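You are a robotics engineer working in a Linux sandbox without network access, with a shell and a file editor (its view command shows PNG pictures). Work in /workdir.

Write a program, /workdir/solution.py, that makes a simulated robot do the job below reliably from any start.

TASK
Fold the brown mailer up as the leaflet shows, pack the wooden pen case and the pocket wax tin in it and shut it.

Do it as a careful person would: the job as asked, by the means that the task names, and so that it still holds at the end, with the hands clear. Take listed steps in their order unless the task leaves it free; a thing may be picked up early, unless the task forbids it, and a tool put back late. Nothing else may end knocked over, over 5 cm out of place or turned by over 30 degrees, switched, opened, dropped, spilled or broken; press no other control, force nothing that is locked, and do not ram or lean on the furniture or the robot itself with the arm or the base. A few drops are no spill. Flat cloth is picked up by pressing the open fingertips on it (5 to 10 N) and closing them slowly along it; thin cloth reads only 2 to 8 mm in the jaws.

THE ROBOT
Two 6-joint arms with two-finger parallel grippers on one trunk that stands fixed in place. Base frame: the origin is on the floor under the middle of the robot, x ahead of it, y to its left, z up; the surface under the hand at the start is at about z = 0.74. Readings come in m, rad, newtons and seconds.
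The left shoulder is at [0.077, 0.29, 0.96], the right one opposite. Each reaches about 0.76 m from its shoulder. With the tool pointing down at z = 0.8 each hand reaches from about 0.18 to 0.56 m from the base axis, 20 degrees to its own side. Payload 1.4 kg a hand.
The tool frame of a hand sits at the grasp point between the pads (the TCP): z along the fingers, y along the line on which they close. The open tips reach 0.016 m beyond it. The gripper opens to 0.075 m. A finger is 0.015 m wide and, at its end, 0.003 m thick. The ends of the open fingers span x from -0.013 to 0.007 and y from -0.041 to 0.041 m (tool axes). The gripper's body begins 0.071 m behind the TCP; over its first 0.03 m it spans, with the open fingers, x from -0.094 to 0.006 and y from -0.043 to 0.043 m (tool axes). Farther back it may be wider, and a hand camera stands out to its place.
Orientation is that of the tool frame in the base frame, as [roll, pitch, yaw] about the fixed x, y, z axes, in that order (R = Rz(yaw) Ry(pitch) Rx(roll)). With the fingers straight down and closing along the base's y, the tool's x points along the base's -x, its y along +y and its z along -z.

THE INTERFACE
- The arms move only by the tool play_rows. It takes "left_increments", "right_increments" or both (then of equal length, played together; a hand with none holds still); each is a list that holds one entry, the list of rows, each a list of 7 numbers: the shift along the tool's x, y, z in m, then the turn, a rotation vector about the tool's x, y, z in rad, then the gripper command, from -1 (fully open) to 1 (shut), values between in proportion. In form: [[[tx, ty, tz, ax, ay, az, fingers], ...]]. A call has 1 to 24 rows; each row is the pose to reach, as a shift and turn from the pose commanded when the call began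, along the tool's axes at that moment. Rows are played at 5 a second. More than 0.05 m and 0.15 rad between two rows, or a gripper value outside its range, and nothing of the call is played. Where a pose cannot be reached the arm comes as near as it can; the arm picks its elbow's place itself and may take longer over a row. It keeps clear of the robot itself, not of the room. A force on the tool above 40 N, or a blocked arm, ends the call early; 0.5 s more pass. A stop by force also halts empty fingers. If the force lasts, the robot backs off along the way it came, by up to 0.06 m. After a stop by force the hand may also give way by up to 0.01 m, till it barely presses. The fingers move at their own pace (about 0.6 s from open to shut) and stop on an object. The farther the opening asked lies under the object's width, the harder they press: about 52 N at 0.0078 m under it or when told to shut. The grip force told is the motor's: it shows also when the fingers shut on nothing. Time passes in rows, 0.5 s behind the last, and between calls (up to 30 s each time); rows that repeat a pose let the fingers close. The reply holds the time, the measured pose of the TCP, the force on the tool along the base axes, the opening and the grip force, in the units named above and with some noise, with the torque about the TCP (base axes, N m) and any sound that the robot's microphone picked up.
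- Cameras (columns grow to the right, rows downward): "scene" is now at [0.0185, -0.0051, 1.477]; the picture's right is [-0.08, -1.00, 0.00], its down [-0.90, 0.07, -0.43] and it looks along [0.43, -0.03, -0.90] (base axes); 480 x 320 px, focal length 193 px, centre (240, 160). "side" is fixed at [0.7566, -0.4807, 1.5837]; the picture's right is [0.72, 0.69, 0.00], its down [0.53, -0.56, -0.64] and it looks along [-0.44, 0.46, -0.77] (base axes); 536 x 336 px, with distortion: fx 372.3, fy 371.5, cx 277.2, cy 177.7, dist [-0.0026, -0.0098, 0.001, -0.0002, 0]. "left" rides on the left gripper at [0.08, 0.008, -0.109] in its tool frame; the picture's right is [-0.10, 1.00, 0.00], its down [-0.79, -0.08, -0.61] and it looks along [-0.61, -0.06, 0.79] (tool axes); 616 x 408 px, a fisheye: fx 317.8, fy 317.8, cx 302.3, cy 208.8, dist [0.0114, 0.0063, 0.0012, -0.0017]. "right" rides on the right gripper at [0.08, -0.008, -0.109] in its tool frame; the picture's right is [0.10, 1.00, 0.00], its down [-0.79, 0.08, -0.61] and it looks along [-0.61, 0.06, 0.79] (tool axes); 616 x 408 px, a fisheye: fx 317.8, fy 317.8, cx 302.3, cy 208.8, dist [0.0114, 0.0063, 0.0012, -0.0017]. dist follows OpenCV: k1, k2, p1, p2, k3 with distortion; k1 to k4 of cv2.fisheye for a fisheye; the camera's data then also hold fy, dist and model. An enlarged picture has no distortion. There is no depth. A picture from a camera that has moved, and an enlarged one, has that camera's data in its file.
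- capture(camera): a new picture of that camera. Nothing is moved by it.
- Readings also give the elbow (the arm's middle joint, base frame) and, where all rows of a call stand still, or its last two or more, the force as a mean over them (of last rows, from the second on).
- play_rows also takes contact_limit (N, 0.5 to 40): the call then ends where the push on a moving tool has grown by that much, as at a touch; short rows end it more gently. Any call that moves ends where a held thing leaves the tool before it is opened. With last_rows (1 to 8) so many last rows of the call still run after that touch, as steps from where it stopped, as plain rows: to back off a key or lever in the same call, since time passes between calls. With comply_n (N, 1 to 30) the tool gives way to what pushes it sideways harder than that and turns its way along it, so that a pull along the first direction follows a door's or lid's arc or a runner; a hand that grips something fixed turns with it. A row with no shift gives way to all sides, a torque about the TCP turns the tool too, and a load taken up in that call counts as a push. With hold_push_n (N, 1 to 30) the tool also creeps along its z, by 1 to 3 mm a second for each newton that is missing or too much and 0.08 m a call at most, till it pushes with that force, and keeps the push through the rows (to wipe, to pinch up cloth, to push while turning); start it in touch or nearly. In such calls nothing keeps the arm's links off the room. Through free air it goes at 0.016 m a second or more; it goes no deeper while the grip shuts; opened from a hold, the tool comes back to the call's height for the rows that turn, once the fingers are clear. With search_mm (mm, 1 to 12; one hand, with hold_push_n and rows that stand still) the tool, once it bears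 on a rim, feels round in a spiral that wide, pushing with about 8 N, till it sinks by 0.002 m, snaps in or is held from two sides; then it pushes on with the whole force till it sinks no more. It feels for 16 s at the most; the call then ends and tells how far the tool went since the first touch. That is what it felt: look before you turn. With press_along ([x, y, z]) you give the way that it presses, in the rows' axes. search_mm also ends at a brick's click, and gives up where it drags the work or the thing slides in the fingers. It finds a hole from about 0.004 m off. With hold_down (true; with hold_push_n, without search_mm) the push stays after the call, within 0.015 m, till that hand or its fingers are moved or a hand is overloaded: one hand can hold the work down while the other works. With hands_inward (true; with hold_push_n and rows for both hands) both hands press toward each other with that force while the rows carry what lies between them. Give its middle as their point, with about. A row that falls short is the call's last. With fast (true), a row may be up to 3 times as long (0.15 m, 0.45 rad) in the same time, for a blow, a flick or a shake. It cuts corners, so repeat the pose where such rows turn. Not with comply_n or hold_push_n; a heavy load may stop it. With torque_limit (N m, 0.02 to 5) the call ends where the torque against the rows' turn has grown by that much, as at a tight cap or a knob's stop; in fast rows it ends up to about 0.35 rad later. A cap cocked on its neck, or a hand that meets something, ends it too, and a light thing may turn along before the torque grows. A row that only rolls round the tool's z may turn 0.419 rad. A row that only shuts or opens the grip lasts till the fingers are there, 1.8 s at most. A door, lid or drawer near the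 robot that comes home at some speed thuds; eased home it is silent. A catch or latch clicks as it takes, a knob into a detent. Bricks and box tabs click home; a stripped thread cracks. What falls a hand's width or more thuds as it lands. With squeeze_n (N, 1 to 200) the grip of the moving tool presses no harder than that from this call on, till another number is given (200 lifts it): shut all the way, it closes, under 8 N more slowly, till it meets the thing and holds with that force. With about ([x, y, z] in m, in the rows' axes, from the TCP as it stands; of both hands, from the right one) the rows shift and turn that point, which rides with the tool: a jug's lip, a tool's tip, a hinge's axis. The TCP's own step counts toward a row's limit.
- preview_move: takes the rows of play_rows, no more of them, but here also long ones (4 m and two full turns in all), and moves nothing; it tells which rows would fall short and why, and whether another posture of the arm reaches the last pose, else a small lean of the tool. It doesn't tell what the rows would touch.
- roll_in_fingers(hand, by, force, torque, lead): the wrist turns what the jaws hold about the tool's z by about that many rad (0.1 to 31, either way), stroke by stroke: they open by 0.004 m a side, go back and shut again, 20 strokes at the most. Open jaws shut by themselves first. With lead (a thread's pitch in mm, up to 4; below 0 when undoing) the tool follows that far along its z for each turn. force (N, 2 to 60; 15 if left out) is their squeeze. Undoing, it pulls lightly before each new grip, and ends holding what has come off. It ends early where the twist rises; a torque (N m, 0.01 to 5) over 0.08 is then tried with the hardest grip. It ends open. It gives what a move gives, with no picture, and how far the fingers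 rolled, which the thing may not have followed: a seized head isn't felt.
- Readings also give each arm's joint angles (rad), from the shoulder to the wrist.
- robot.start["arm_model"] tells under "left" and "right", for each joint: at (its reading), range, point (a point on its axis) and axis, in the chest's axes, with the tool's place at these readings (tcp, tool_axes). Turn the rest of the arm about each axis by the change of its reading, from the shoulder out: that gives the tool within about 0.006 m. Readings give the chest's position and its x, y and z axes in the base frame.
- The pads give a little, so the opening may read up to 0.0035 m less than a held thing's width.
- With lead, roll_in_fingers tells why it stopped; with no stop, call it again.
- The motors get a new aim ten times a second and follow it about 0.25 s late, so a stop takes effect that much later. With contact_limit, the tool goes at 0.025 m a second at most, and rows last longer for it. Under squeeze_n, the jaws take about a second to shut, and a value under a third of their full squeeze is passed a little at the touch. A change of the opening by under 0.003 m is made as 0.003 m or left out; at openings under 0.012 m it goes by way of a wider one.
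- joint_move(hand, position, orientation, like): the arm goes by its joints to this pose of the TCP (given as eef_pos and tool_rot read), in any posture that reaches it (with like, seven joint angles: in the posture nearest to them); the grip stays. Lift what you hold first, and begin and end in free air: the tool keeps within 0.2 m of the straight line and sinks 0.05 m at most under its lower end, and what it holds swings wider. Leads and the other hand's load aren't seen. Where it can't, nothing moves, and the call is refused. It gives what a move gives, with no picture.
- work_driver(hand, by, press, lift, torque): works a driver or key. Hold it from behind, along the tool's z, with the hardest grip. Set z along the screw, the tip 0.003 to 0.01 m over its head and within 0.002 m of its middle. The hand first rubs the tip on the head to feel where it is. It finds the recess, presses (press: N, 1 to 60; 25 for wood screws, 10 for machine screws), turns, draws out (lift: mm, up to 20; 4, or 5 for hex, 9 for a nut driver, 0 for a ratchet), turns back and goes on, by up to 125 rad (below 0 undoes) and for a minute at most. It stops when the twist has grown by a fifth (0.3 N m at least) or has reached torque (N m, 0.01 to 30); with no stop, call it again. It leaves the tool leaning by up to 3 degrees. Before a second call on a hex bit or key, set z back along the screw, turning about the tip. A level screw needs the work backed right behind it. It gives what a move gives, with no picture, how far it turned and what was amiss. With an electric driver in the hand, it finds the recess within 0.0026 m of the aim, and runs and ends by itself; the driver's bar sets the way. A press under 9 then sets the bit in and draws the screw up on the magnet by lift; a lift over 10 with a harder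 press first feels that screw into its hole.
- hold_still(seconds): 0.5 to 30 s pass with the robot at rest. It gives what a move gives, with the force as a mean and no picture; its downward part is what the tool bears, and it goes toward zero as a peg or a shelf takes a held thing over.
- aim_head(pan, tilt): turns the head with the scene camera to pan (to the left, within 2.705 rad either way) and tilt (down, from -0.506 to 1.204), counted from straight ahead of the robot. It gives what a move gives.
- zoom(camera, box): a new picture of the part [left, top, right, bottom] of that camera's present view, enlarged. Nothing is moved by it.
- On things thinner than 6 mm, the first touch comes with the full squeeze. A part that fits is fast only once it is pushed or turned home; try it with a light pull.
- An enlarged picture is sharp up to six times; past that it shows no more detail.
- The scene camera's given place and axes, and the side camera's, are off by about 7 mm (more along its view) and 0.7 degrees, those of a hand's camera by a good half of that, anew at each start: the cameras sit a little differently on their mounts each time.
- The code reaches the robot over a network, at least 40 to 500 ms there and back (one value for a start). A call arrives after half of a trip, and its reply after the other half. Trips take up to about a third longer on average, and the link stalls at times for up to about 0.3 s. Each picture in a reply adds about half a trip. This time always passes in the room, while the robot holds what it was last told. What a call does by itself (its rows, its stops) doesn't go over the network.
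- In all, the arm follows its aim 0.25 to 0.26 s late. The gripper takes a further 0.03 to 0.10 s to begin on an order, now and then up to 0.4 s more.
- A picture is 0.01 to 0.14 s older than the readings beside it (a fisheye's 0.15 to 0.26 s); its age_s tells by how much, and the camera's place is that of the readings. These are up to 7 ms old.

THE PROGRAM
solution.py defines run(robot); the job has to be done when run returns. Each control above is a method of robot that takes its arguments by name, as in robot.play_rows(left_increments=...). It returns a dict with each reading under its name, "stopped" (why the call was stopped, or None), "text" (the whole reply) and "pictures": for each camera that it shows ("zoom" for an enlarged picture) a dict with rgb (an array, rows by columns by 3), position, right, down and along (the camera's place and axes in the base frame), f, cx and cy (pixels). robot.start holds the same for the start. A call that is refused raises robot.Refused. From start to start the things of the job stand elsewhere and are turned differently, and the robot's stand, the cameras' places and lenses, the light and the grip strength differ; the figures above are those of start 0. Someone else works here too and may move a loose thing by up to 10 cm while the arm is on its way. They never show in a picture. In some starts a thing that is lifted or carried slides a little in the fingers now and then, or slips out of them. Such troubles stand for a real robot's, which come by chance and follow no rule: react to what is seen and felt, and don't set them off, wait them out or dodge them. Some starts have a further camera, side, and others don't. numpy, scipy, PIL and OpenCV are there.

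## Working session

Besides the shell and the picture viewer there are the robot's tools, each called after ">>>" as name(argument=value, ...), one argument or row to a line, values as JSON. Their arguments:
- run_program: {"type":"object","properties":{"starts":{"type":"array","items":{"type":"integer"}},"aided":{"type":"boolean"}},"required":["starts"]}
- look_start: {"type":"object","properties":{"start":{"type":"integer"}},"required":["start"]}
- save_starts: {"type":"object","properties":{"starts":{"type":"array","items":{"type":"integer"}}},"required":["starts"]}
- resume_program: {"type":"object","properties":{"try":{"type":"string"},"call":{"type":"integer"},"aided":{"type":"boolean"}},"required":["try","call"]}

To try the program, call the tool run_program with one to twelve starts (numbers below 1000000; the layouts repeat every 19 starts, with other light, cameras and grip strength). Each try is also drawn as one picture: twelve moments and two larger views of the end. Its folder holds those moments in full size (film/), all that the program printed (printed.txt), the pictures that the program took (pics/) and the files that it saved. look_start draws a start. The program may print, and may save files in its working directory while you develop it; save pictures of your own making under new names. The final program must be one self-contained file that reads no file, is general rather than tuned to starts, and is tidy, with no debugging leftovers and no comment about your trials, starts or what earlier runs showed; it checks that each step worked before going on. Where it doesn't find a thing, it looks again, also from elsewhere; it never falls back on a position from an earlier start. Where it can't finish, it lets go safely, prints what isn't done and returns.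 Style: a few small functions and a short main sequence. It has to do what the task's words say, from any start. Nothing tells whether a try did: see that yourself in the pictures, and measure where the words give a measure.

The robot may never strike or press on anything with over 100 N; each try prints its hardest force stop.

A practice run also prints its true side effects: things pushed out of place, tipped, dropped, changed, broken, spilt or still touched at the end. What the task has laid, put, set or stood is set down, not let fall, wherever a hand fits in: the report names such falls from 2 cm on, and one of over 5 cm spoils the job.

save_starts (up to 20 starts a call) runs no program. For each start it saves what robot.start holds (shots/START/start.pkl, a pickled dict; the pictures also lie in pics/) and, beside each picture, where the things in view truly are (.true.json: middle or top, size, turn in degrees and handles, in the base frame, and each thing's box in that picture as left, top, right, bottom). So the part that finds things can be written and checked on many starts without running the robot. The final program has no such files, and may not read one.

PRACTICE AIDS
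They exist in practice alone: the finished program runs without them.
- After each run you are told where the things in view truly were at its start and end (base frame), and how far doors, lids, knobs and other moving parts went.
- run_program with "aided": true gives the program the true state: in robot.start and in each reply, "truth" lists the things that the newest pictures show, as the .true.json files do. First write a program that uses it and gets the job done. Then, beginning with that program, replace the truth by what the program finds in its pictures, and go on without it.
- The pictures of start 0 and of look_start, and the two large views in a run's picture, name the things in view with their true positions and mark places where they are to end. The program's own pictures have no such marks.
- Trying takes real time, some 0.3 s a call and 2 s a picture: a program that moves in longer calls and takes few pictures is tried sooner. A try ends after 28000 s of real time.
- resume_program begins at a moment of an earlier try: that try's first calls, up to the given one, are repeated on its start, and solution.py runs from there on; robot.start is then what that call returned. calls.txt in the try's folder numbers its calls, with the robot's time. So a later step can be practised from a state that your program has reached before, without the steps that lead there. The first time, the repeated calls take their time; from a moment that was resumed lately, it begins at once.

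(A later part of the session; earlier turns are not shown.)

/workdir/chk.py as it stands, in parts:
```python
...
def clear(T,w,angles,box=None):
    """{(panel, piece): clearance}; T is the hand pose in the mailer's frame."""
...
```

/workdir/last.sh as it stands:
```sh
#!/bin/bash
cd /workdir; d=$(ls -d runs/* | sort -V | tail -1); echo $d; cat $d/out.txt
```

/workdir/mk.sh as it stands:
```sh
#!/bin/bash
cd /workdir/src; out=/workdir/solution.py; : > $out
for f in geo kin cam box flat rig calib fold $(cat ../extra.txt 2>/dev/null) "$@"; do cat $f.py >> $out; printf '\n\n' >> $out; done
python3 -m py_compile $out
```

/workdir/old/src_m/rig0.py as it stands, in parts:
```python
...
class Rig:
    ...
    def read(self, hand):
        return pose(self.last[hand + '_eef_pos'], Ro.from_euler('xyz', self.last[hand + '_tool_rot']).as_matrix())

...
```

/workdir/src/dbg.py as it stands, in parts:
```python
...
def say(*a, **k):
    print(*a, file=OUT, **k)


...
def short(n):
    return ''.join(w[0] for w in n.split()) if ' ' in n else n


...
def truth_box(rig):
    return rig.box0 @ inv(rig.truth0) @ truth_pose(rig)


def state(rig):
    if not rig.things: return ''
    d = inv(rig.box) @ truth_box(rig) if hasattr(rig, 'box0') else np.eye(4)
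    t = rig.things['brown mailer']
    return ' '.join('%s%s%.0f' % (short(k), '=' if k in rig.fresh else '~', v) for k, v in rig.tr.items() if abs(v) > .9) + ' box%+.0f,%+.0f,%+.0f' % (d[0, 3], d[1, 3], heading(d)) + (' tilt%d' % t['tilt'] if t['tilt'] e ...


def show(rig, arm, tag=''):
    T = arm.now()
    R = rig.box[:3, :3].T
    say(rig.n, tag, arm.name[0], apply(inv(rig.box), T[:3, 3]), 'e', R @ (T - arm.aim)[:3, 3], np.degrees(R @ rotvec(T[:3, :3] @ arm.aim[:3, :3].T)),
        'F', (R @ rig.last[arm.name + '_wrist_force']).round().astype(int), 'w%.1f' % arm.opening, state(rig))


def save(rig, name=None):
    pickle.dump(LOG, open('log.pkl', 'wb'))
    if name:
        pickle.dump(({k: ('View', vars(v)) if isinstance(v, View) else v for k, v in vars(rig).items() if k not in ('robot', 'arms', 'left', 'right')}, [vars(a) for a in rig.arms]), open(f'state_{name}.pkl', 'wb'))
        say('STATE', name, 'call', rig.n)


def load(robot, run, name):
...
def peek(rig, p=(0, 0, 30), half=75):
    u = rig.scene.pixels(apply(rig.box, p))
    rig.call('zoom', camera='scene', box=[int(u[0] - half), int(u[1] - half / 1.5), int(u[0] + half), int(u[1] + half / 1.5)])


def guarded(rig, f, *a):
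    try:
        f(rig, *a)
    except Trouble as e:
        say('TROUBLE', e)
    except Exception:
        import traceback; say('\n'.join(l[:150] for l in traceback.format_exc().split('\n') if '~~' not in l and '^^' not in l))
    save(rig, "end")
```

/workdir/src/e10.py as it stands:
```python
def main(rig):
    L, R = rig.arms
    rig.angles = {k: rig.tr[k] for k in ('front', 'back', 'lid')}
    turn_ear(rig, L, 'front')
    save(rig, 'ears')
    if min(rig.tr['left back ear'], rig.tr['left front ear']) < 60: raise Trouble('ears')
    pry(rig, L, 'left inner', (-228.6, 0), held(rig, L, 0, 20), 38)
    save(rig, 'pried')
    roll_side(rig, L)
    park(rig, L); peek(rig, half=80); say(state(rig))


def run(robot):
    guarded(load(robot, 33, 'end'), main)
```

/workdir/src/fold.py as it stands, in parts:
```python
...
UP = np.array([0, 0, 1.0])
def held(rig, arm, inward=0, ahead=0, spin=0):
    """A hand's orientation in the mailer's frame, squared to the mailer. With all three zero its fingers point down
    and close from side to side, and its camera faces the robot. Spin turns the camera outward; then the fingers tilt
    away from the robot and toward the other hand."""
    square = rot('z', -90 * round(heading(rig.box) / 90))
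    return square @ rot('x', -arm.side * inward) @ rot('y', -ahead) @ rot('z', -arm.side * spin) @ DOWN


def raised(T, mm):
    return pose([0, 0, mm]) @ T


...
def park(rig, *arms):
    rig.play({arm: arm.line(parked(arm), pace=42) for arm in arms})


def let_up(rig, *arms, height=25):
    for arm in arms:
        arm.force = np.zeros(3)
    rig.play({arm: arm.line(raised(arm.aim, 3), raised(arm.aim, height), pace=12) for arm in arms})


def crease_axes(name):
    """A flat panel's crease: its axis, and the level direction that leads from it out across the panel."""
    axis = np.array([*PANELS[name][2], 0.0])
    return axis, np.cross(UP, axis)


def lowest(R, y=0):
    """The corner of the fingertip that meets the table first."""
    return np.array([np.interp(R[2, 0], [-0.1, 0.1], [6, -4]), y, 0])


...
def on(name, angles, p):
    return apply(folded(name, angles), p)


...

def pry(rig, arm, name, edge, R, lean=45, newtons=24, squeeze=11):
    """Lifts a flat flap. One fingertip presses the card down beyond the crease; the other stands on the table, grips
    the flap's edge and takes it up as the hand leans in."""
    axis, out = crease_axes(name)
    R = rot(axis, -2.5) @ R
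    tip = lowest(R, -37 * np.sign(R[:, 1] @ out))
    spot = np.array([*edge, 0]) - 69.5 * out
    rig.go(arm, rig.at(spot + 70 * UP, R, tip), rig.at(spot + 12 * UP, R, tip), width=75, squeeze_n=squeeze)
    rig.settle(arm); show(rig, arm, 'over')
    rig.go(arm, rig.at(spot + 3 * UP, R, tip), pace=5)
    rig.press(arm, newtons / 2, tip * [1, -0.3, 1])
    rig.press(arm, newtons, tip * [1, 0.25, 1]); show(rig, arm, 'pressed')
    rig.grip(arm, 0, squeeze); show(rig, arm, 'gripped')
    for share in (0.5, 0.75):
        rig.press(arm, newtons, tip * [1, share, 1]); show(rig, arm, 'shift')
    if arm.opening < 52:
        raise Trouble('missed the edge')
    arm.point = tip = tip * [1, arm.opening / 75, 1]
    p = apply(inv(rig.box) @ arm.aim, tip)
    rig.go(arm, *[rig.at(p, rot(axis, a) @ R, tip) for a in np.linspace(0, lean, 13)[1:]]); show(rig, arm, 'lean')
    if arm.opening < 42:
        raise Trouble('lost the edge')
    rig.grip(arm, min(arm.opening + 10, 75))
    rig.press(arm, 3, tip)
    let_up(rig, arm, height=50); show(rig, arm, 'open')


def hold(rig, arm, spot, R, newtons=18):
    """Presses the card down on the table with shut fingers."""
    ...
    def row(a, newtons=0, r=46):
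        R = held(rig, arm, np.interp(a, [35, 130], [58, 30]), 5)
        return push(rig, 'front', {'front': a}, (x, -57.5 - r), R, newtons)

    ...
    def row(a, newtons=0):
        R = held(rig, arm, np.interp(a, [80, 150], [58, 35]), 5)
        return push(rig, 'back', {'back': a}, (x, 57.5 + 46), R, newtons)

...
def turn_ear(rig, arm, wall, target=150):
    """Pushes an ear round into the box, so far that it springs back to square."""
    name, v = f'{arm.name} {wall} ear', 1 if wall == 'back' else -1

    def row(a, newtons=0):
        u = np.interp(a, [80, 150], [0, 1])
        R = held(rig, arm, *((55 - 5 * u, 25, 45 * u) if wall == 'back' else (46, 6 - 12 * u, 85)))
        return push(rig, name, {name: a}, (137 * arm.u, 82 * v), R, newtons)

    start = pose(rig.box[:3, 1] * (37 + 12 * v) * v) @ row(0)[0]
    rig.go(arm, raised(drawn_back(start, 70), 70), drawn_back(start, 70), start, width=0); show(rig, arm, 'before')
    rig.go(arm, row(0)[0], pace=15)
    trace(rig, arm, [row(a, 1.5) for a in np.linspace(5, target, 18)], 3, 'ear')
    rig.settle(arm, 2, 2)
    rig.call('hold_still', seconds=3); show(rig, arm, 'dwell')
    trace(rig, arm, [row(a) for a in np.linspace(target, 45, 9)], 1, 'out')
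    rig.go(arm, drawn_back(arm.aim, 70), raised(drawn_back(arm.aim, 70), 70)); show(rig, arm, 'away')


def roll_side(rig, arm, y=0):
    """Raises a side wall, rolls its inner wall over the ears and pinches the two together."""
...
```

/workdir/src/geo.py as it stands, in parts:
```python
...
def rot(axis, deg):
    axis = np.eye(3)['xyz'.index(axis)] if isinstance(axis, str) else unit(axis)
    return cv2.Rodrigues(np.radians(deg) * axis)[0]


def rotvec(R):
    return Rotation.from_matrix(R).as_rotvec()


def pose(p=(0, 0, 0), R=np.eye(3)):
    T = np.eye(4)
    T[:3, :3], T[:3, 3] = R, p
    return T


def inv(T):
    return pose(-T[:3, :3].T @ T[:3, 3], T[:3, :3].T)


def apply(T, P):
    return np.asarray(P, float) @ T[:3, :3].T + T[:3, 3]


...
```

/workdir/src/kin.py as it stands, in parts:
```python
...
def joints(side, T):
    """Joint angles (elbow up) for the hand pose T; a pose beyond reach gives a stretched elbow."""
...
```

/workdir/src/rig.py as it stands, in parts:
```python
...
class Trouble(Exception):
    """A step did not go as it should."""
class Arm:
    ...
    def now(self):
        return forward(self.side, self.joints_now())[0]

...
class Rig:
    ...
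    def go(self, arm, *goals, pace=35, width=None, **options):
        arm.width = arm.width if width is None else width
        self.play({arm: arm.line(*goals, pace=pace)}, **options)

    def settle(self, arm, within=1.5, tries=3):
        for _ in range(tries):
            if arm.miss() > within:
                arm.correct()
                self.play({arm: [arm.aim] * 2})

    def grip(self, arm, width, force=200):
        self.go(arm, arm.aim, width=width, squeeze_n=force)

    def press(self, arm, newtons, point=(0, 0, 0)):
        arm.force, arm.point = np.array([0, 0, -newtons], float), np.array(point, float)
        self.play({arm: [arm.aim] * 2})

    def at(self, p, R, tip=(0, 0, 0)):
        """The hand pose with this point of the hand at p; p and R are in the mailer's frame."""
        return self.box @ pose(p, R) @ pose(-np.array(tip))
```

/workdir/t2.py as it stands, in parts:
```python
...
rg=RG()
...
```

>>> resume_program(
  try="runs/033_start1",
  call=172,
  aided=true,
)

```text
start 1: the program ran to its end; ended at 354 s after 7 calls; force stops 1, the hardest at 40 N; side effects: order box is still touched; order box front is still touched; picture: runs/034_start1/film.png
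truly, at the start (base frame, m): brown mailer middle [0.46, -0.001, 0.741], turned -90.0 degrees; wooden pen case middle [0.541, -0.45, 0.749], turned -139.0 degrees; brown mailer inside top [0.464, -0.001, 0.743], turned -90.0 degrees; pocket wax tin middle [0.59, 0.239, 0.749], turned 50.0 degrees; brown mailer left inner wall middle [0.46, 0.197, 0.741], turned to 0.0 degrees (shut 90.0, open 0.0); brown mailer left wall top middle [0.46, 0.164, 0.741], turned to 0.0 degrees (shut 90.0, open 0.0); brown mailer left front ear middle [0.373, 0.121, 0.741], turned to -0.0 degrees (shut 90.0, open 0.0); brown mailer right inner wall middle [0.46, -0.2, 0.741], turned to 0.0 degrees (shut 90.0, open 0.0); brown mailer left outer wall middle [0.46, 0.13, 0.741], turned to -0.0 degrees (shut 90.0, open 0.0)
truly, at the end (base frame, m): brown mailer middle [0.399, -0.02, 0.741], turned -96.0 degrees; wooden pen case middle [0.541, -0.45, 0.749], turned -139.0 degrees; brown mailer inside top [0.403, -0.021, 0.743], turned -96.0 degrees; pocket wax tin middle [0.59, 0.239, 0.749], turned 50.0 degrees; brown mailer left front ear middle [0.359, 0.107, 0.771], turned to 9.2 degrees (shut 90.0, open 0.0); brown mailer front wall middle [0.342, -0.015, 0.772], turned to 90.5 degrees (shut 90.0, open 0.0); brown mailer back wall middle [0.461, -0.027, 0.772], turned to 80.8 degrees (shut 90.0, open 0.0); brown mailer left outer wall middle [0.412, 0.11, 0.742], turned to 0.0 degrees (shut 90.0, open 0.0); brown mailer right outer wall middle [0.386, -0.151, 0.742], turned to 0.6 degrees (shut 90.0, open 0.0); brown mailer right front ear middle [0.322, -0.135, 0.771], turned to -17.3 degrees (shut 90.0, open 0.0); brown mailer left wall top middle [0.416, 0.144, 0.742], turned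 to 1.2 degrees (shut 90.0, open 0.0); brown mailer right back ear middle [0.462, -0.146, 0.768], turned to -32.8 degrees (shut 90.0, open 0.0); brown mailer left back ear middle [0.446, 0.074, 0.774], turned to 86.0 degrees (shut 90.0, open 0.0); brown mailer right wall top middle [0.382, -0.185, 0.742], turned to -0.0 degrees (shut 90.0, open 0.0); brown mailer left inner wall middle [0.419, 0.177, 0.742], turned to 0.3 degrees (shut 90.0, open 0.0); brown mailer lid middle [0.496, -0.03, 0.849], turned to -23.7 degrees (shut 90.0, open 0.0)
truly, parts that move: brown mailer left inner wall turns from 90 (shut) to 0 (open) degrees: 0 at the start, 0 to 0.3 on the way, 0.3 at the end; brown mailer left wall top turns from 90 (shut) to 0 (open) degrees: 0 at the start, 0 to 1.2 on the way, 1.2 at the end; brown mailer left front ear turns from 90 (shut) to 0 (open) degrees: -0 at the start, -17.3 to 28.1 on the way, 9.2 at the end; brown mailer right inner wall turns from 90 (shut) to 0 (open) degrees: 0 at the start, 0 to 0 on the way, -0 at the end; brown mailer left outer wall turns from 90 (shut) to 0 (open) degrees: -0 at the start, -0.3 to 0.5 on the way, 0 at the end; brown mailer right wall top turns from 90 (shut) to 0 (open) degrees: -0 at the start, -0 to -0 on the way, -0 at the end; brown mailer right front ear turns from 90 (shut) to 0 (open) degrees: -17.3 at the start, -17.3 to -17.3 on the way, -17.3 at the end; brown mailer right outer wall turns from 90 (shut) to 0 (open) degrees: 0 at the start, 0 to 0.6 on the way, 0.6 at the end
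```

```bash
cd /workdir; ./last.sh | sed 's/rfe.-17 //; s/rbe.-33 //; s/rw.-1 //; s/tuck.16 //; s/lid.-24 //' | cut -c1-190
```

```text
runs/034_start1
173 before l [-146.  -115.7   11.8] e [ -9.  -28.6 -14.1] [-3.7  2.6 -2.3] F [-1  1  2] w0.0 lfe=-17 lbe=86 front=88 back=80 box+0,+0,+0
175 ear l [-131.2  -49.6   17.5] e [ -4.2 -18.1  -9.2] [-2.4  1.4 -1. ] F [-3 -4  1] w0.0 lfe=26 lbe=86 front=92 back=80 box+0,+0,+0
176 ear l [-115.1  -64.3    8.8] e [-19.9 -46.  -18.3] [-7.9  3.6 -0.7] F [-10  -8   7] w0.0 lfe=28 lbe=86 front=95 back=80 box+0,+0,+0
177 ear l [-95.5 -74.    9.8] e [-30.6 -39.2 -16.8] [-7.6  4.7  1.1] F [-16  -6   8] w0.0 lt=1 lfe=28 lbe=86 front=95 back=80 box+6,+6,-1
179 STOPPED stopped in row 3 (right hand): the force on the tool passed its limit at 40 N (the readings are from after the stop); the commanded pose is now the measured one
TROUBLE stopped in row 3 (right hand): the force on the tool passed its limit at 40 N (the readings are from after the stop); the commanded pose is now the measured one
STATE end call 179
```

```bash
cd /workdir
python3 - <<'E'
p='/workdir/src/e10.py'; s=open(p).read()
s=s.replace('''    turn_ear(rig, L, 'front')
''','''    hold(rig, R, (45, 0), held(rig, R, 25, 10, 90))
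    for wall in ('back', 'front'):
        turn_ear(rig, L, wall)
''').replace("load(robot, 33, 'end')","load(robot, 32, 'end')")
open(p,'w').write(s)
p='/workdir/src/dbg.py'; s=open(p).read()
s=s.replace('''    return ' '.join('%s%s%.0f' % (short(k), '=' if k in rig.fresh else '~', v) for k, v in rig.tr.items() if abs(v) > .9) +''','''    if not hasattr(rig, 'told') or full: rig.told = {}
    news = {k: v for k, v in rig.tr.items() if abs(v - rig.told.get(k, 0)) > 1.4}
    rig.told.update(news)
    return ' '.join('%s%s%.0f' % (short(k), '=' if k in rig.fresh else '~', v) for k, v in news.items()) +''').replace("def state(rig):","def state(rig, full=False):")
s=s.replace('''    save(rig, "end")''','''    say(state(rig, True))
    save(rig, "end")''')
s=s.replace("apply(inv(rig.box), T[:3, 3]), 'e', R @ (T - arm.aim)[:3, 3], np.degrees(R @ rotvec(T[:3, :3] @ arm.aim[:3, :3].T)),","fmt(apply(inv(rig.box), T[:3, 3])), 'e', fmt(R @ (T - arm.aim)[:3, 3]),")
s=s.replace("'F', (R @ rig.last[arm.name + '_wrist_force']).round().astype(int),","'F', fmt(R @ rig.last[arm.name + '_wrist_force']),")
s=s.replace("def show(","def fmt(v):\n    return ','.join('%d' % round(x) for x in v)\n\n\ndef show(")
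open(p,'w').write(s)
E
./mk.sh dbg e10
```

```text
(no output)
```

>>> resume_program(
  try="runs/032_start1",
  call=156,
  aided=true,
)

```text
start 1: the program ran to its end; ended at 361 s after 25 calls; force stops 0; side effects: order box is still touched; picture: runs/035_start1/film.png
truly, at the start (base frame, m): brown mailer middle [0.46, -0.001, 0.741], turned -90.0 degrees; wooden pen case middle [0.541, -0.45, 0.749], turned -139.0 degrees; brown mailer inside top [0.464, -0.001, 0.743], turned -90.0 degrees; pocket wax tin middle [0.59, 0.239, 0.749], turned 50.0 degrees; brown mailer left inner wall middle [0.46, 0.197, 0.741], turned to 0.0 degrees (shut 90.0, open 0.0); brown mailer left wall top middle [0.46, 0.164, 0.741], turned to 0.0 degrees (shut 90.0, open 0.0); brown mailer left front ear middle [0.373, 0.121, 0.741], turned to -0.0 degrees (shut 90.0, open 0.0); brown mailer right inner wall middle [0.46, -0.2, 0.741], turned to 0.0 degrees (shut 90.0, open 0.0); brown mailer left outer wall middle [0.46, 0.13, 0.741], turned to -0.0 degrees (shut 90.0, open 0.0)
truly, at the end (base frame, m): brown mailer middle [0.399, -0.016, 0.741], turned -97.0 degrees; wooden pen case middle [0.541, -0.45, 0.749], turned -139.0 degrees; brown mailer inside top [0.403, -0.017, 0.743], turned -97.0 degrees; pocket wax tin middle [0.59, 0.239, 0.749], turned 50.0 degrees; brown mailer front wall middle [0.341, -0.01, 0.772], turned to 88.6 degrees (shut 90.0, open 0.0); brown mailer back wall middle [0.461, -0.023, 0.772], turned to 80.9 degrees (shut 90.0, open 0.0); brown mailer right outer wall middle [0.384, -0.147, 0.742], turned to 0.7 degrees (shut 90.0, open 0.0); brown mailer right front ear middle [0.32, -0.13, 0.77], turned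 to -17.3 degrees (shut 90.0, open 0.0); brown mailer right back ear middle [0.461, -0.143, 0.768], turned to -32.9 degrees (shut 90.0, open 0.0); brown mailer right wall top middle [0.38, -0.18, 0.742], turned to -0.0 degrees (shut 90.0, open 0.0); brown mailer lid middle [0.496, -0.027, 0.849], turned to -23.9 degrees (shut 90.0, open 0.0); brown mailer left back ear middle [0.447, 0.077, 0.774], turned to 88.6 degrees (shut 90.0, open 0.0); brown mailer right lid wing middle [0.484, -0.139, 0.849], turned to -1.3 degrees (shut 90.0, open 0.0); brown mailer left front ear middle [0.358, 0.112, 0.771], turned to 5.9 degrees (shut 90.0, open 0.0); brown mailer right inner wall middle [0.376, -0.214, 0.743], turned to -0.0 degrees (shut 90.0, open 0.0); brown mailer left outer wall middle [0.414, 0.114, 0.742], turned to 0.0 degrees (shut 90.0, open 0.0)
truly, parts that move: brown mailer left inner wall turns from 90 (shut) to 0 (open) degrees: 0 at the start, 0 to 0.4 on the way, 0.4 at the end; brown mailer left wall top turns from 90 (shut) to 0 (open) degrees: 0 at the start, 0 to 3.4 on the way, 1.2 at the end; brown mailer left front ear turns from 90 (shut) to 0 (open) degrees: -0 at the start, -17.3 to 24.5 on the way, 5.9 at the end; brown mailer right inner wall turns from 90 (shut) to 0 (open) degrees: 0 at the start, 0 to 0 on the way, -0 at the end; brown mailer left outer wall turns from 90 (shut) to 0 (open) degrees: -0 at the start, -4.3 to 0.5 on the way, 0 at the end; brown mailer right wall top turns from 90 (shut) to 0 (open) degrees: -0 at the start, -0 to -0 on the way, -0 at the end; brown mailer right front ear turns from 90 (shut) to 0 (open) degrees: -17.3 at the start, -17.3 to -17.3 on the way, -17.3 at the end; brown mailer right outer wall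 turns from 90 (shut) to 0 (open) degrees: 0 at the start, 0 to 1.3 on the way, 0.7 at the end
```

```bash
cd /workdir; ./last.sh | cut -c1-190
```

```text
runs/035_start1
161 hold r 42,-1,4 e 2,-1,-2 F 1,-2,22 w0.0 rfe=-17 lfe=-17 rbe=-33 lbe=-33 front=89 back=85 lid=-24 tuck~16 box+0,+0,+0
162 before l -136,109,25 e 1,-3,-1 F 0,-4,2 w0.0  box+0,+0,+0
164 ear l -128,34,29 e -1,1,1 F -2,5,-5 w0.0 lbe=47 back=93 box+0,+0,+0
165 ear l -93,20,32 e 2,0,3 F 0,0,-4 w0.0 lbe=100 back=87 box+0,+0,+0
166 ear l -65,39,30 e 0,3,2 F -1,-1,-3 w0.0 lbe=153 back=80 box+0,+0,+0
169 dwell l -63,36,29 e 2,0,1 F -1,1,1 w0.0 lbe=152 box+0,+0,+0
170 out l -129,38,29 e -1,3,1 F 0,-4,2 w0.0 lbe=89 box+0,+0,+0
171 away l -181,12,142 e -1,7,8 F 2,0,-1 w0.0  box+0,+0,+0
172 before l -140,-101,19 e -3,-13,-7 F -1,2,2 w0.0  box+0,+0,+0
174 ear l -130,-48,22 e -3,-16,-5 F -3,-7,3 w0.0 lfe=24 front=95 box+0,+0,+0
175 ear l -107,-39,19 e -12,-21,-8 F -7,-8,4 w0.0 lt=2 lo=-2 front=100 box+4,+9,-5 tilt1
176 ear l -96,-47,21 e -31,-13,-6 F -17,-7,8 w0.0 lt=3 lo=-4 front=104 back=81 box+4,+10,-5 tilt1
179 dwell l -58,-41,34 e 7,-7,8 F -4,-4,-2 w0.0 lfe=16 front=108 box+21,+12,-2 tilt1
180 out l -127,-33,27 e 1,0,1 F 3,4,-3 w0.0 lt=1 lfe=6 lo=0 front=89 box+18,+22,-8
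181 away l -178,-33,152 e 0,7,7 F 2,-2,-3 w0.0  box+18,+22,-8
STATE ears call 181
TROUBLE ears
rfe=-17 lfe=6 rbe=-33 lbe=89 front=89 back=81 lid=-24 tuck~16 box+18,+22,-8
STATE end call 181
```

```bash
cd /workdir; ls runs/035_start1/film; sed -n 170,181p runs/035_start1/calls.txt | cut -c1-260; python3 - <<'E'
exec(open('/workdir/t2.py').read().split("if __name__")[0])
rg.box=BOX(377,2,-89)
for e in (0,20,50,100,150):
    u=np.interp(e,[80,150],[0,1])
    ang={**base,'left front ear':e,'left back ear':88}
    p=on('left front ear',ang,[-137,-82,-2.5]); T=pose(p,held(rg,L,46,6-12*u,85))
    c=clear(T,0,ang,rg.box)
    print(e,p,joints(1,rg.box@T).round(2).tolist(),[(k,round(v)) for k,v in sorted(c.items(),key=lambda kv:kv[1])[:6]])
E
```

```text
00_308s.png
01_308s.png
02_325s.png
03_325s.png
04_325s.png
05_325s.png
06_344s.png
07_344s.png
08_344s.png
09_344s.png
10_361s.png
11_361s.png
170 338.1 s play_rows
171 339.7 s play_rows
172 343.8 s play_rows
173 344.9 s play_rows
174 346.8 s play_rows
175 348.7 s play_rows
176 350.5 s play_rows
177 351.6 s play_rows
178 352.9 s play_rows
179 356.5 s hold_still
180 359.0 s play_rows
181 360.7 s play_rows
0 [-137.   -62.4   25.8] [0.26, 0.28, 2.6, -0.15, 0.85, -1.01] [(('lfe', 'tip+1'), -4), (('lfe', 'mid+1'), 0), (('lfe', 'tip-1'), 1), (('lfe', 'mid-1'), 3), (('lo', 'tip+1'), 13), (('lo', 'tip-1'), 13)]
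20 [-136.   -48.5   26.3] [0.25, 0.32, 2.54, -0.11, 0.85, -1.02] [(('lfe', 'tip+1'), -3), (('lfe', 'tip-1'), 0), (('lfe', 'mid+1'), 2), (('lfe', 'mid-1'), 4), (('lo', 'tip+1'), 13), (('lo', 'tip-1'), 13)]
50 [-125.9  -30.5   27. ] [0.27, 0.36, 2.46, -0.09, 0.85, -1.0] [(('lfe', 'tip+1'), -2), (('lfe', 'tip-1'), 0), (('lfe', 'mid+1'), 7), (('lfe', 'mid-1'), 7), (('lo', 'tip+1'), 13), (('lo', 'tip-1'), 13)]
100 [-94.3 -18.6  27.4] [0.34, 0.44, 2.32, -0.02, 0.85, -0.95] [(('lfe', 'tip-1'), -1), (('lfe', 'tip+1'), 0), (('lfe', 'mid-1'), 3), (('lfe', 'mid+1'), 5), (('lo', 'tip+1'), 13), (('lo', 'tip-1'), 13)]
150 [-64.9 -35.1  26.8] [0.42, 0.51, 2.18, 0.16, 0.81, -0.98] [(('lfe', 'tip-1'), -1), (('lfe', 'tip+1'), 1), (('lfe', 'mid-1'), 3), (('lfe', 'mid+1'), 7), (('floor', 'tip+1'), 13), (('floor', 'tip-1'), 13)]
```

```bash
cd /workdir
python3 - <<'E'
p='/workdir/src/fold.py'; s=open(p).read()
s=s.replace("(46, 6 - 12 * u, 85)","(36 + 10 * u, 24 - 30 * u, 85)")
s=s.replace("(137 * arm.u, 82 * v), R, newtons)","(139 * arm.u, np.interp(a, [0, 70], [72, 84]) * v), R, newtons)")
s=s.replace('''    rig.go(arm, row(0)[0], pace=15)
''','''    rig.settle(arm, 3); show(rig, arm, 'settled')
    rig.go(arm, row(0)[0], pace=15)
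''')
s=s.replace("    rig.settle(arm, 2, 2)\n","    show(rig, arm, 'in')\n")
open(p,'w').write(s)
p='/workdir/src/e10.py'; s=open(p).read()
s=s.replace("        turn_ear(rig, L, wall)\n","        turn_ear(rig, L, wall); save(rig, wall)\n")
open(p,'w').write(s)
E
./mk.sh dbg e10
```

```text
(no output)
```

>>> resume_program(
  try="runs/032_start1",
  call=156,
  aided=true,
)

```text
start 1: the program ran to its end; ended at 422 s after 61 calls; force stops 0; side effects: order box is still touched; picture: runs/036_start1/film.png
truly, at the start (base frame, m): brown mailer middle [0.46, -0.001, 0.741], turned -90.0 degrees; wooden pen case middle [0.541, -0.45, 0.749], turned -139.0 degrees; brown mailer inside top [0.464, -0.001, 0.743], turned -90.0 degrees; pocket wax tin middle [0.59, 0.239, 0.749], turned 50.0 degrees; brown mailer left inner wall middle [0.46, 0.197, 0.741], turned to 0.0 degrees (shut 90.0, open 0.0); brown mailer left wall top middle [0.46, 0.164, 0.741], turned to 0.0 degrees (shut 90.0, open 0.0); brown mailer left front ear middle [0.373, 0.121, 0.741], turned to -0.0 degrees (shut 90.0, open 0.0); brown mailer right inner wall middle [0.46, -0.2, 0.741], turned to 0.0 degrees (shut 90.0, open 0.0); brown mailer left outer wall middle [0.46, 0.13, 0.741], turned to -0.0 degrees (shut 90.0, open 0.0)
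truly, at the end (base frame, m): brown mailer middle [0.378, 0.001, 0.741], turned -90.0 degrees; wooden pen case middle [0.541, -0.45, 0.749], turned -139.0 degrees; brown mailer inside top [0.382, 0.001, 0.743], turned -90.0 degrees; pocket wax tin middle [0.59, 0.239, 0.749], turned 50.0 degrees; brown mailer front wall middle [0.315, 0.001, 0.771], turned to 79.8 degrees (shut 90.0, open 0.0); brown mailer back wall middle [0.438, 0.001, 0.772], turned to 85.1 degrees (shut 90.0, open 0.0); brown mailer right outer wall middle [0.379, -0.13, 0.742], turned to 0.0 degrees (shut 90.0, open 0.0); brown mailer right front ear middle [0.309, -0.121, 0.769], turned to -17.3 degrees (shut 90.0, open 0.0); brown mailer right back ear middle [0.452, -0.118, 0.769], turned to -32.9 degrees (shut 90.0, open 0.0); brown mailer right wall top middle [0.379, -0.164, 0.742], turned to -0.0 degrees (shut 90.0, open 0.0); brown mailer lid middle [0.47, 0.001, 0.85], turned to -25.9 degrees (shut 90.0, open 0.0); brown mailer right lid wing middle [0.471, -0.111, 0.851], turned to -1.3 degrees (shut 90.0, open 0.0); brown mailer left front ear middle [0.34, 0.1, 0.775], turned to 85.8 degrees (shut 90.0, open 0.0); brown mailer left back ear middle [0.412, 0.1, 0.773], turned to 86.0 degrees (shut 90.0, open 0.0); brown mailer right inner wall middle [0.379, -0.198, 0.742], turned to -0.0 degrees (shut 90.0, open 0.0); brown mailer left outer wall middle [0.378, 0.133, 0.742], turned to 0.1 degrees (shut 90.0, open 0.0)
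truly, parts that move: brown mailer left inner wall turns from 90 (shut) to 0 (open) degrees: 0 at the start, -0.1 to 6.2 on the way, 6.2 at the end; brown mailer left wall top turns from 90 (shut) to 0 (open) degrees: 0 at the start, -1.9 to 0.4 on the way, -0.5 at the end; brown mailer left front ear turns from 90 (shut) to 0 (open) degrees: -0 at the start, -17.3 to 150.4 on the way, 85.8 at the end; brown mailer right inner wall turns from 90 (shut) to 0 (open) degrees: 0 at the start, 0 to 0 on the way, -0 at the end; brown mailer left outer wall turns from 90 (shut) to 0 (open) degrees: -0 at the start, -0 to 0.5 on the way, 0.1 at the end; brown mailer right wall top turns from 90 (shut) to 0 (open) degrees: -0 at the start, -0 to -0 on the way, -0 at the end; brown mailer right front ear turns from 90 (shut) to 0 (open) degrees: -17.3 at the start, -17.3 to -17.3 on the way, -17.3 at the end; brown mailer right outer wall turns from 90 (shut) to 0 (open) degrees: 0 at the start, 0 to 0 on the way, 0 at the end
```

```bash
cd /workdir; ./last.sh | cut -c1-190
```

```text
runs/036_start1
161 hold r 41,-1,4 e 2,-1,-2 F 2,-2,22 w0.0 rfe=-17 lfe=-17 rbe=-33 lbe=-33 front=89 back=85 lid=-24 tuck~16 box+0,+0,+0
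162 before l -138,108,15 e 1,-4,-1 F 0,-3,3 w0.0  box+0,+0,+0
165 settled l -137,111,16 e 2,0,1 F -1,-1,-3 w0.0  box+0,+0,+0
167 ear l -128,31,27 e 0,-1,1 F -2,3,-4 w0.0 lbe=52 back=88 box+0,+0,+0
168 ear l -93,16,32 e 1,-2,1 F -1,-1,-3 w0.0 lbe=99 box+0,+0,+0
169 ear l -63,39,30 e 0,4,0 F -1,-1,-4 w0.0 lbe=154 back=80 box+0,+0,+0
169 in l -63,39,30 e 0,4,0 F -1,-1,-4 w0.0  box+0,+0,+0
170 dwell l -65,41,30 e -2,5,0 F -1,0,-3 w0.0  box+0,+0,+0
171 out l -128,35,27 e 1,2,1 F 1,-4,2 w0.0 lbe=89 box+0,+0,+0
172 away l -181,10,139 e 0,7,7 F 2,-1,-3 w0.0  box+0,+0,+0
STATE back call 172
173 before l -147,-97,8 e -8,-10,-8 F -2,0,0 w0.0  box+0,+0,+0
176 settled l -138,-87,14 e 1,-1,-2 F -2,-2,1 w0.0  box+0,+0,+0
178 ear l -127,-35,22 e 2,-5,-2 F -3,-5,2 w0.0 lfe=50 box+0,+0,+0
179 ear l -94,-16,29 e 1,0,0 F -1,-4,2 w0.0 lfe=111 box+0,+0,+0
180 ear l -60,-33,29 e 3,1,1 F -1,-4,2 w0.0 lfe=149 front=83 box+0,+0,+0
180 in l -60,-33,29 e 3,1,1 F -1,-4,2 w0.0  box+0,+0,+0
181 dwell l -60,-36,30 e 3,-2,2 F 0,-4,1 w0.0 lfe=150 front=79 box+0,+0,+0
182 out l -128,-33,25 e 2,-1,0 F 3,2,-2 w0.0 lfe=86 box+0,+0,+0
183 away l -163,-52,156 e 4,8,10 F 2,-1,-1 w0.0  box+0,+0,+0
STATE front call 183
STATE ears call 183
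187 over l -193,5,12 e 3,0,0 F 0,5,-2 w74.4  box+0,+0,+0
190 pressed l -198,0,-1 e -2,-6,-5 F 1,0,27 w74.2  box+0,+0,+0
191 gripped l -199,0,-1 e -3,-6,-5 F 1,-1,28 w70.1  box+0,+0,+0
192 shift l -199,0,-1 e -3,-6,-5 F 1,-1,27 w70.1  box+0,+0,+0
193 shift l -199,-1,-2 e -3,-6,-6 F 2,-1,28 w69.8  box+0,+0,+0
194 lean l -184,-4,18 e 5,-10,-6 F -1,0,23 w46.3 li=6 lfe=90 back=84 box+0,+0,+0
197 open l -187,7,77 e 1,2,2 F -1,-1,-2 w56.4 lfe=86 lid~-26 lw=-2 box+0,+0,+0
STATE pried call 197
200 before l -250,0,6 e 0,-1,0 F -1,5,-4 w0.0  box+0,+0,+0
201 under l -228,1,4 e -15,0,-2 F -12,0,-2 w0.0 li=5 lt=-2 box+1,+1,-1
202 up l -201,4,58 e 0,3,5 F -3,4,-2 w0.0 li=6 box+1,+1,-1
203 up l -161,2,101 e 6,1,9 F -3,5,-2 w0.0  box+1,+1,-1
204 up l -128,1,105 e 5,0,5 F -1,4,-1 w35.3  box+1,+1,-1
205 up l -97,-4,91 e 8,-5,2 F -2,-4,0 w70.3  box+1,+1,-1
206 up l -91,-8,70 e 0,-9,-10 F -4,-4,1 w70.3  box+1,+1,-1
207 up l -86,-6,52 e -10,-6,-12 F -4,-2,1 w52.3  box+1,+1,-1
STATE overleft call 207
208 down l -82,-7,38 e -4,-8,-11 F 1,1,3 w49.2  box+1,+1,-1
209 down l -87,-8,24 e -6,-9,-11 F 1,0,1 w42.7  box+1,+1,-1
210 down l -93,-8,15 e -6,-9,-10 F 2,0,3 w31.2  box+1,+1,-1
211 down l -99,-7,10 e -4,-8,-9 F 2,1,2 w17.0  box+1,+1,-1
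212 pinched l -98,-7,10 e -3,-8,-9 F 3,1,2 w2.2 lfe=91 box+1,+1,-1
213 pressed l -99,-9,9 e -5,-10,-10 F 0,1,15 w2.2 lbe=87 box+1,+1,-1
214 open l -97,2,20 e -3,1,0 F 0,0,-3 w35.3 lfe=86 box+1,+1,-1
215 away l -99,5,111 e -4,4,1 F 0,0,-4 w35.3  box+1,+1,-1
 box+1,+1,-1
li~6 rfe=-17 lfe=86 rbe=-33 lbe=86 front=80 back=85 lid=-26 lw~-2 tuck~16 box+1,+1,-1
STATE end call 217
```

```bash
cd /workdir
cat > src/e11.py <<'E'
def pry2(rig, arm, name, edge, R, lean=45, newtons=24, squeeze=11, tilt=-2.5, span=69.5):
    axis, out = crease_axes(name)
    R = rot(axis, tilt) @ R
    tip = lowest(R, -37 * np.sign(R[:, 1] @ out))
    spot = np.array([*edge, 0]) - span * out
    def tell(tag):
        T = inv(rig.box) @ arm.now()
        ends = [apply(T, lowest(R, s * arm.opening / 2 * np.sign(R[:, 1] @ out))) - [*edge, 0] for s in (-1, 1)]
        say(tag, 'in %.1f,%.1f out %.1f,%.1f' % (ends[0] @ out, ends[0][2], ends[1] @ out, ends[1][2]), 'w%.1f' % arm.opening, 'g%.1f' % rig.last[arm.name + '_grip_force'], 'F', fmt(rig.last[arm.name + '_wrist_force']), state(rig))
    rig.go(arm, rig.at(spot + 70 * UP, R, tip), rig.at(spot + 12 * UP, R, tip), width=75, squeeze_n=squeeze)
    rig.settle(arm)
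    rig.go(arm, rig.at(spot + 3 * UP, R, tip), pace=5)
    rig.press(arm, newtons / 2, tip * [1, -0.3, 1])
    rig.press(arm, newtons, tip * [1, 0.25, 1]); tell('pressed')
    rig.grip(arm, 0, squeeze); tell('gripped')
    for share in (0.5, 0.75):
        rig.press(arm, newtons, tip * [1, share, 1])
    arm.point = tip = tip * [1, arm.opening / 75, 1]
    p = apply(inv(rig.box) @ arm.aim, tip)
    for a in np.arange(0, lean, 7.5):
        rig.go(arm, rig.at(p, rot(axis, a + 3.75) @ R, tip), rig.at(p, rot(axis, a + 7.5) @ R, tip)); tell('lean%d' % (a + 7.5))
    rig.grip(arm, min(arm.opening + 10, 75))
    rig.press(arm, 3, tip)
    let_up(rig, arm, height=50); tell('open')


def main(rig):
    L, R = rig.arms
    pry2(rig, L, 'left inner', (-228.6, 0), held(rig, L, 0, 25))
    park(rig, L)
    rig.box = truth_box(rig)
    pry2(rig, R, 'right inner', (228.6, 0), held(rig, R, 0, 25), squeeze=18, newtons=28, tilt=-4)


def run(robot):
    guarded(load(robot, 16, 'cal'), main)
E
./mk.sh dbg e11
```

```text
(no output)
```

>>> resume_program(
  try="runs/016_start1",
  call=37,
  aided=true,
)

```text
start 1: the program ran to its end; ended at 118 s after 36 calls; force stops 0; side effects: none; picture: runs/037_start1/film.png
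truly, at the start (base frame, m): brown mailer middle [0.46, -0.001, 0.741], turned -90.0 degrees; wooden pen case middle [0.541, -0.45, 0.749], turned -139.0 degrees; brown mailer inside top [0.464, -0.001, 0.743], turned -90.0 degrees; pocket wax tin middle [0.59, 0.239, 0.749], turned 50.0 degrees; brown mailer left inner wall middle [0.46, 0.197, 0.741], turned to 0.0 degrees (shut 90.0, open 0.0); brown mailer left wall top middle [0.46, 0.164, 0.741], turned to 0.0 degrees (shut 90.0, open 0.0); brown mailer left front ear middle [0.373, 0.121, 0.741], turned to -0.0 degrees (shut 90.0, open 0.0); brown mailer right inner wall middle [0.46, -0.2, 0.741], turned to 0.0 degrees (shut 90.0, open 0.0); brown mailer left outer wall middle [0.46, 0.13, 0.741], turned to -0.0 degrees (shut 90.0, open 0.0)
truly, at the end (base frame, m): brown mailer middle [0.46, -0.002, 0.742], turned -90.0 degrees; wooden pen case middle [0.541, -0.45, 0.749], turned -139.0 degrees; brown mailer inside top [0.464, -0.002, 0.743], turned -90.0 degrees; pocket wax tin middle [0.59, 0.239, 0.749], turned 50.0 degrees; brown mailer right inner wall middle [0.46, -0.199, 0.751], turned to 19.1 degrees (shut 90.0, open 0.0); brown mailer right wall top middle [0.46, -0.168, 0.742], turned to -0.1 degrees (shut 90.0, open 0.0); brown mailer right outer wall middle [0.46, -0.134, 0.742], turned to 0.0 degrees (shut 90.0, open 0.0); brown mailer right front ear middle [0.374, -0.125, 0.742], turned to 0.0 degrees (shut 90.0, open 0.0); brown mailer right back ear middle [0.547, -0.125, 0.742], turned to 0.0 degrees (shut 90.0, open 0.0); brown mailer right lid wing middle [0.635, -0.115, 0.742], turned to 0.0 degrees (shut 90.0, open 0.0); brown mailer front wall middle [0.373, -0.002, 0.742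], turned to 0.0 degrees (shut 90.0, open 0.0); brown mailer back wall middle [0.548, -0.002, 0.742], turned to -0.0 degrees (shut 90.0, open 0.0); brown mailer lid middle [0.635, -0.003, 0.742], turned to 0.0 degrees (shut 90.0, open 0.0); brown mailer left outer wall middle [0.46, 0.129, 0.742], turned to 0.0 degrees (shut 90.0, open 0.0); brown mailer tuck flap middle [0.718, -0.003, 0.742], turned to 0.0 degrees (shut 90.0, open 0.0); brown mailer left front ear middle [0.374, 0.12, 0.742], turned to 0.0 degrees (shut 90.0, open 0.0)
truly, parts that move: brown mailer left inner wall turns from 90 (shut) to 0 (open) degrees: 0 at the start, -0.3 to 44.9 on the way, 18 at the end; brown mailer left wall top turns from 90 (shut) to 0 (open) degrees: 0 at the start, 0 to 13.4 on the way, 0.8 at the end; brown mailer left front ear turns from 90 (shut) to 0 (open) degrees: -0 at the start, -0 to -0 on the way, 0 at the end; brown mailer right inner wall turns from 90 (shut) to 0 (open) degrees: 0 at the start, -0.3 to 46.9 on the way, 19.1 at the end; brown mailer left outer wall turns from 90 (shut) to 0 (open) degrees: -0 at the start, -0.1 to -0 on the way, 0 at the end; brown mailer right front ear turns from 90 (shut) to 0 (open) degrees: -0 at the start, -0 to -0 on the way, 0 at the end; brown mailer right wall top turns from 90 (shut) to 0 (open) degrees: 0 at the start, -0.3 to 5.8 on the way, -0.1 at the end; brown mailer right outer wall turns from 90 (shut) to 0 (open) degrees: -0 at the start, -0.1 to -0 on the way, 0 at the end
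```

```bash
cd /workdir; ./last.sh | cut -c1-190
```

```text
runs/037_start1
pressed in -66.8,-4.6 out 7.6,-6.1 w74.4 g0.0 F -2,-5,28  box-0,+0,+0
gripped in -58.1,-5.4 out 6.7,-6.6 w64.8 g7.1 F -2,-2,28  box-2,+0,+0
lean7 in -61.1,-3.2 out 2.4,3.1 w63.8 g11.7 F -5,4,28 li=4 lt=3 box-2,+0,+0
lean15 in -61.9,-2.3 out 0.0,12.2 w63.6 g10.0 F -6,3,27 li=9 lt=7 box-2,+0,+0
lean22 in -63.1,0.1 out -3.6,21.9 w63.4 g8.7 F -5,3,27 li=13 lt=11 box-2,+0,+0
lean30 in -63.8,2.3 out -8.0,31.2 w62.9 g6.6 F -3,3,28 li=18 lt=13 box-2,+0,+0
lean37 in -63.1,3.2 out -14.0,38.0 w60.2 g8.5 F -1,2,25 li=33 lt=7 box-1,+0,+0
lean45 in -63.5,3.4 out -19.4,43.3 w59.5 g9.0 F 1,2,24 li=45 lt=3 box-1,+0,+0
open in -62.7,50.7 out -12.6,99.0 w69.6 g0.0 F 0,1,-3 li=18 lt=1 box-1,+0,+0
pressed in -65.8,-5.5 out 8.5,-7.1 w74.4 g0.1 F -4,4,33  box+0,+0,+0
gripped in -56.3,-6.1 out 7.9,-7.5 w64.3 g15.2 F -6,2,34  box+4,+0,+0
lean7 in -59.5,-4.1 out 4.1,0.7 w63.8 g16.9 F -7,-5,32 ri=4 rt=2 box+4,+0,+0
lean15 in -60.7,-3.7 out 1.6,9.1 w63.6 g15.5 F -6,-5,32 ri=8 rt=6 box+4,+0,+0
lean22 in -58.5,-3.2 out -1.3,17.1 w60.7 g15.4 F -4,-3,30 ri=19 rt=4 box+4,+0,+0
lean30 in -58.5,-2.6 out -4.8,24.5 w60.2 g16.2 F -4,-2,29 ri=28 box+4,+0,+0
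lean37 in -59.3,-1.6 out -9.8,31.9 w59.8 g16.3 F -1,-3,29 ri=37 rt=2 box+4,+0,+0
lean45 in -60.0,0.9 out -16.1,40.1 w58.8 g13.7 F 2,-3,27 ri=47 box+4,+0,+0
open in -61.9,54.7 out -11.8,101.5 w68.6 g0.0 F 0,-1,-2 ri=19 rt=-0 box+2,+0,+0
ri=19 li~18 box+2,+0,+0
STATE end call 73
```

```bash
cd /workdir
python3 - <<'E'
p='/workdir/src/fold.py'; s=open(p).read()
s=s.replace("lean=45, newtons=24, squeeze=11)","lean=45, newtons=26, squeeze=16)").replace("rot(axis, -2.5) @ R","rot(axis, -3.5) @ R").replace("69.5 * out","68 * out")
s=s.replace("rig.press(arm, newtons, tip * [1, share, 1]); show(rig, arm, 'shift')","rig.press(arm, newtons, tip * [1, share, 1])")
open(p,'w').write(s)
p='/workdir/src/dbg.py'; s=open(p).read()
s=s.replace("'w%.1f' % arm.opening, state(rig))","'w%.0f g%.0f' % (arm.opening, rig.last[arm.name + '_grip_force']), state(rig))")
open(p,'w').write(s)
E
cat > src/e10.py <<'E'
def main(rig):
    L, R = rig.arms
    let_up(rig, R, height=15)
    pry(rig, L, 'left inner', (-228.6, 0), held(rig, L, 0, 20), 42)
    rig.box = truth_box(rig)
    rig.go(R, raised(R.aim, -15), pace=6); rig.press(R, 18)
    save(rig, 'pried')
    if rig.tr['left inner'] < 10: raise Trouble('pry')
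    roll_side(rig, L)
    park(rig, L); peek(rig, half=80); say(state(rig))


def run(robot):
    guarded(load(robot, 36, 'ears'), main)
E
./mk.sh dbg e10
```

```text
(no output)
```

>>> resume_program(
  try="runs/036_start1",
  call=183,
  aided=true,
)

```text
start 1: the program ran to its end; ended at 387 s after 13 calls; force stops 0; side effects: order box left roll is still touched; order box left front ear is still touched; order box left dust is still touched; order box left back ear is still touched; picture: runs/038_start1/film.png
truly, at the start (base frame, m): brown mailer middle [0.46, -0.001, 0.741], turned -90.0 degrees; wooden pen case middle [0.541, -0.45, 0.749], turned -139.0 degrees; brown mailer inside top [0.464, -0.001, 0.743], turned -90.0 degrees; pocket wax tin middle [0.59, 0.239, 0.749], turned 50.0 degrees; brown mailer left inner wall middle [0.46, 0.197, 0.741], turned to 0.0 degrees (shut 90.0, open 0.0); brown mailer left wall top middle [0.46, 0.164, 0.741], turned to 0.0 degrees (shut 90.0, open 0.0); brown mailer left front ear middle [0.373, 0.121, 0.741], turned to -0.0 degrees (shut 90.0, open 0.0); brown mailer right inner wall middle [0.46, -0.2, 0.741], turned to 0.0 degrees (shut 90.0, open 0.0); brown mailer left outer wall middle [0.46, 0.13, 0.741], turned to -0.0 degrees (shut 90.0, open 0.0)
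truly, at the end (base frame, m): brown mailer middle [0.392, -0.003, 0.742], turned -84.0 degrees; wooden pen case middle [0.541, -0.45, 0.749], turned -139.0 degrees; brown mailer inside top [0.396, -0.003, 0.743], turned -84.0 degrees; pocket wax tin middle [0.59, 0.239, 0.749], turned 50.0 degrees; brown mailer left inner wall middle [0.371, 0.193, 0.749], turned to 13.0 degrees (shut 90.0, open 0.0); brown mailer left wall top middle [0.374, 0.161, 0.742], turned to 0.5 degrees (shut 90.0, open 0.0); brown mailer front wall middle [0.329, -0.01, 0.771], turned to 79.3 degrees (shut 90.0, open 0.0); brown mailer left outer wall middle [0.378, 0.127, 0.741], turned to -0.0 degrees (shut 90.0, open 0.0); brown mailer back wall middle [0.451, 0.003, 0.772], turned to 87.0 degrees (shut 90.0, open 0.0); brown mailer left front ear middle [0.344, 0.09, 0.775], turned to 88.3 degrees (shut 90.0, open 0.0); brown mailer left back ear middle [0.415, 0.098, 0.772], turned to 87.4 degrees (shut 90.0, open 0.0); brown mailer right front ear middle [0.335, -0.132, 0.769], turned to -17.3 degrees (shut 90.0, open 0.0); brown mailer right outer wall middle [0.406, -0.134, 0.742], turned to 0.1 degrees (shut 90.0, open 0.0); brown mailer right back ear middle [0.477, -0.114, 0.77], turned to -32.8 degrees (shut 90.0, open 0.0); brown mailer right wall top middle [0.41, -0.168, 0.742], turned to -0.1 degrees (shut 90.0, open 0.0); brown mailer lid middle [0.483, 0.006, 0.849], turned to -30.9 degrees (shut 90.0, open 0.0)
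truly, parts that move: brown mailer left inner wall turns from 90 (shut) to 0 (open) degrees: 0 at the start, -0.1 to 33.3 on the way, 13 at the end; brown mailer left wall top turns from 90 (shut) to 0 (open) degrees: 0 at the start, 0 to 6.8 on the way, 0.5 at the end; brown mailer left front ear turns from 90 (shut) to 0 (open) degrees: -0 at the start, -17.3 to 150.4 on the way, 88.3 at the end; brown mailer right inner wall turns from 90 (shut) to 0 (open) degrees: 0 at the start, 0 to 0 on the way, -0 at the end; brown mailer left outer wall turns from 90 (shut) to 0 (open) degrees: -0 at the start, -0 to 0.5 on the way, -0 at the end; brown mailer right wall top turns from 90 (shut) to 0 (open) degrees: -0 at the start, -0.1 to -0 on the way, -0.1 at the end; brown mailer right front ear turns from 90 (shut) to 0 (open) degrees: -17.3 at the start, -17.3 to -17.3 on the way, -17.3 at the end; brown mailer right outer wall turns from 90 (shut) to 0 (open) degrees: 0 at the start, 0 to 0.1 on the way, 0.1 at the end
```

```bash
cd /workdir; ./last.sh | cut -c1-190
```

```text
runs/038_start1
187 over l -198,5,11 e 0,0,-1 F -2,-4,1 w74 g0  box+0,+0,+0
190 pressed l -203,0,-2 e -5,-6,-5 F 4,-1,31 w74 g0  box+0,+0,+0
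191 gripped l -204,0,-2 e -6,-6,-5 F 2,-2,32 w67 g12  box-3,+0,+0
194 lean l -188,-3,24 e 1,-9,-1 F -5,-3,27 w53 g5 li=33 lt=7 lbe=85 back=85 box+3,+12,+5
196 !! left hand out of reach, approached as far as the arm can: row 1 (row 1: the arm would meet the other arm; short by 0.033 m and 0.087 rad)
TROUBLE a pose was out of reach
li=13 rfe=-17 lfe=88 rbe=-33 lbe=87 front=79 back=87 lid=-31 tuck~16 box+5,+15,+5
STATE end call 196
```

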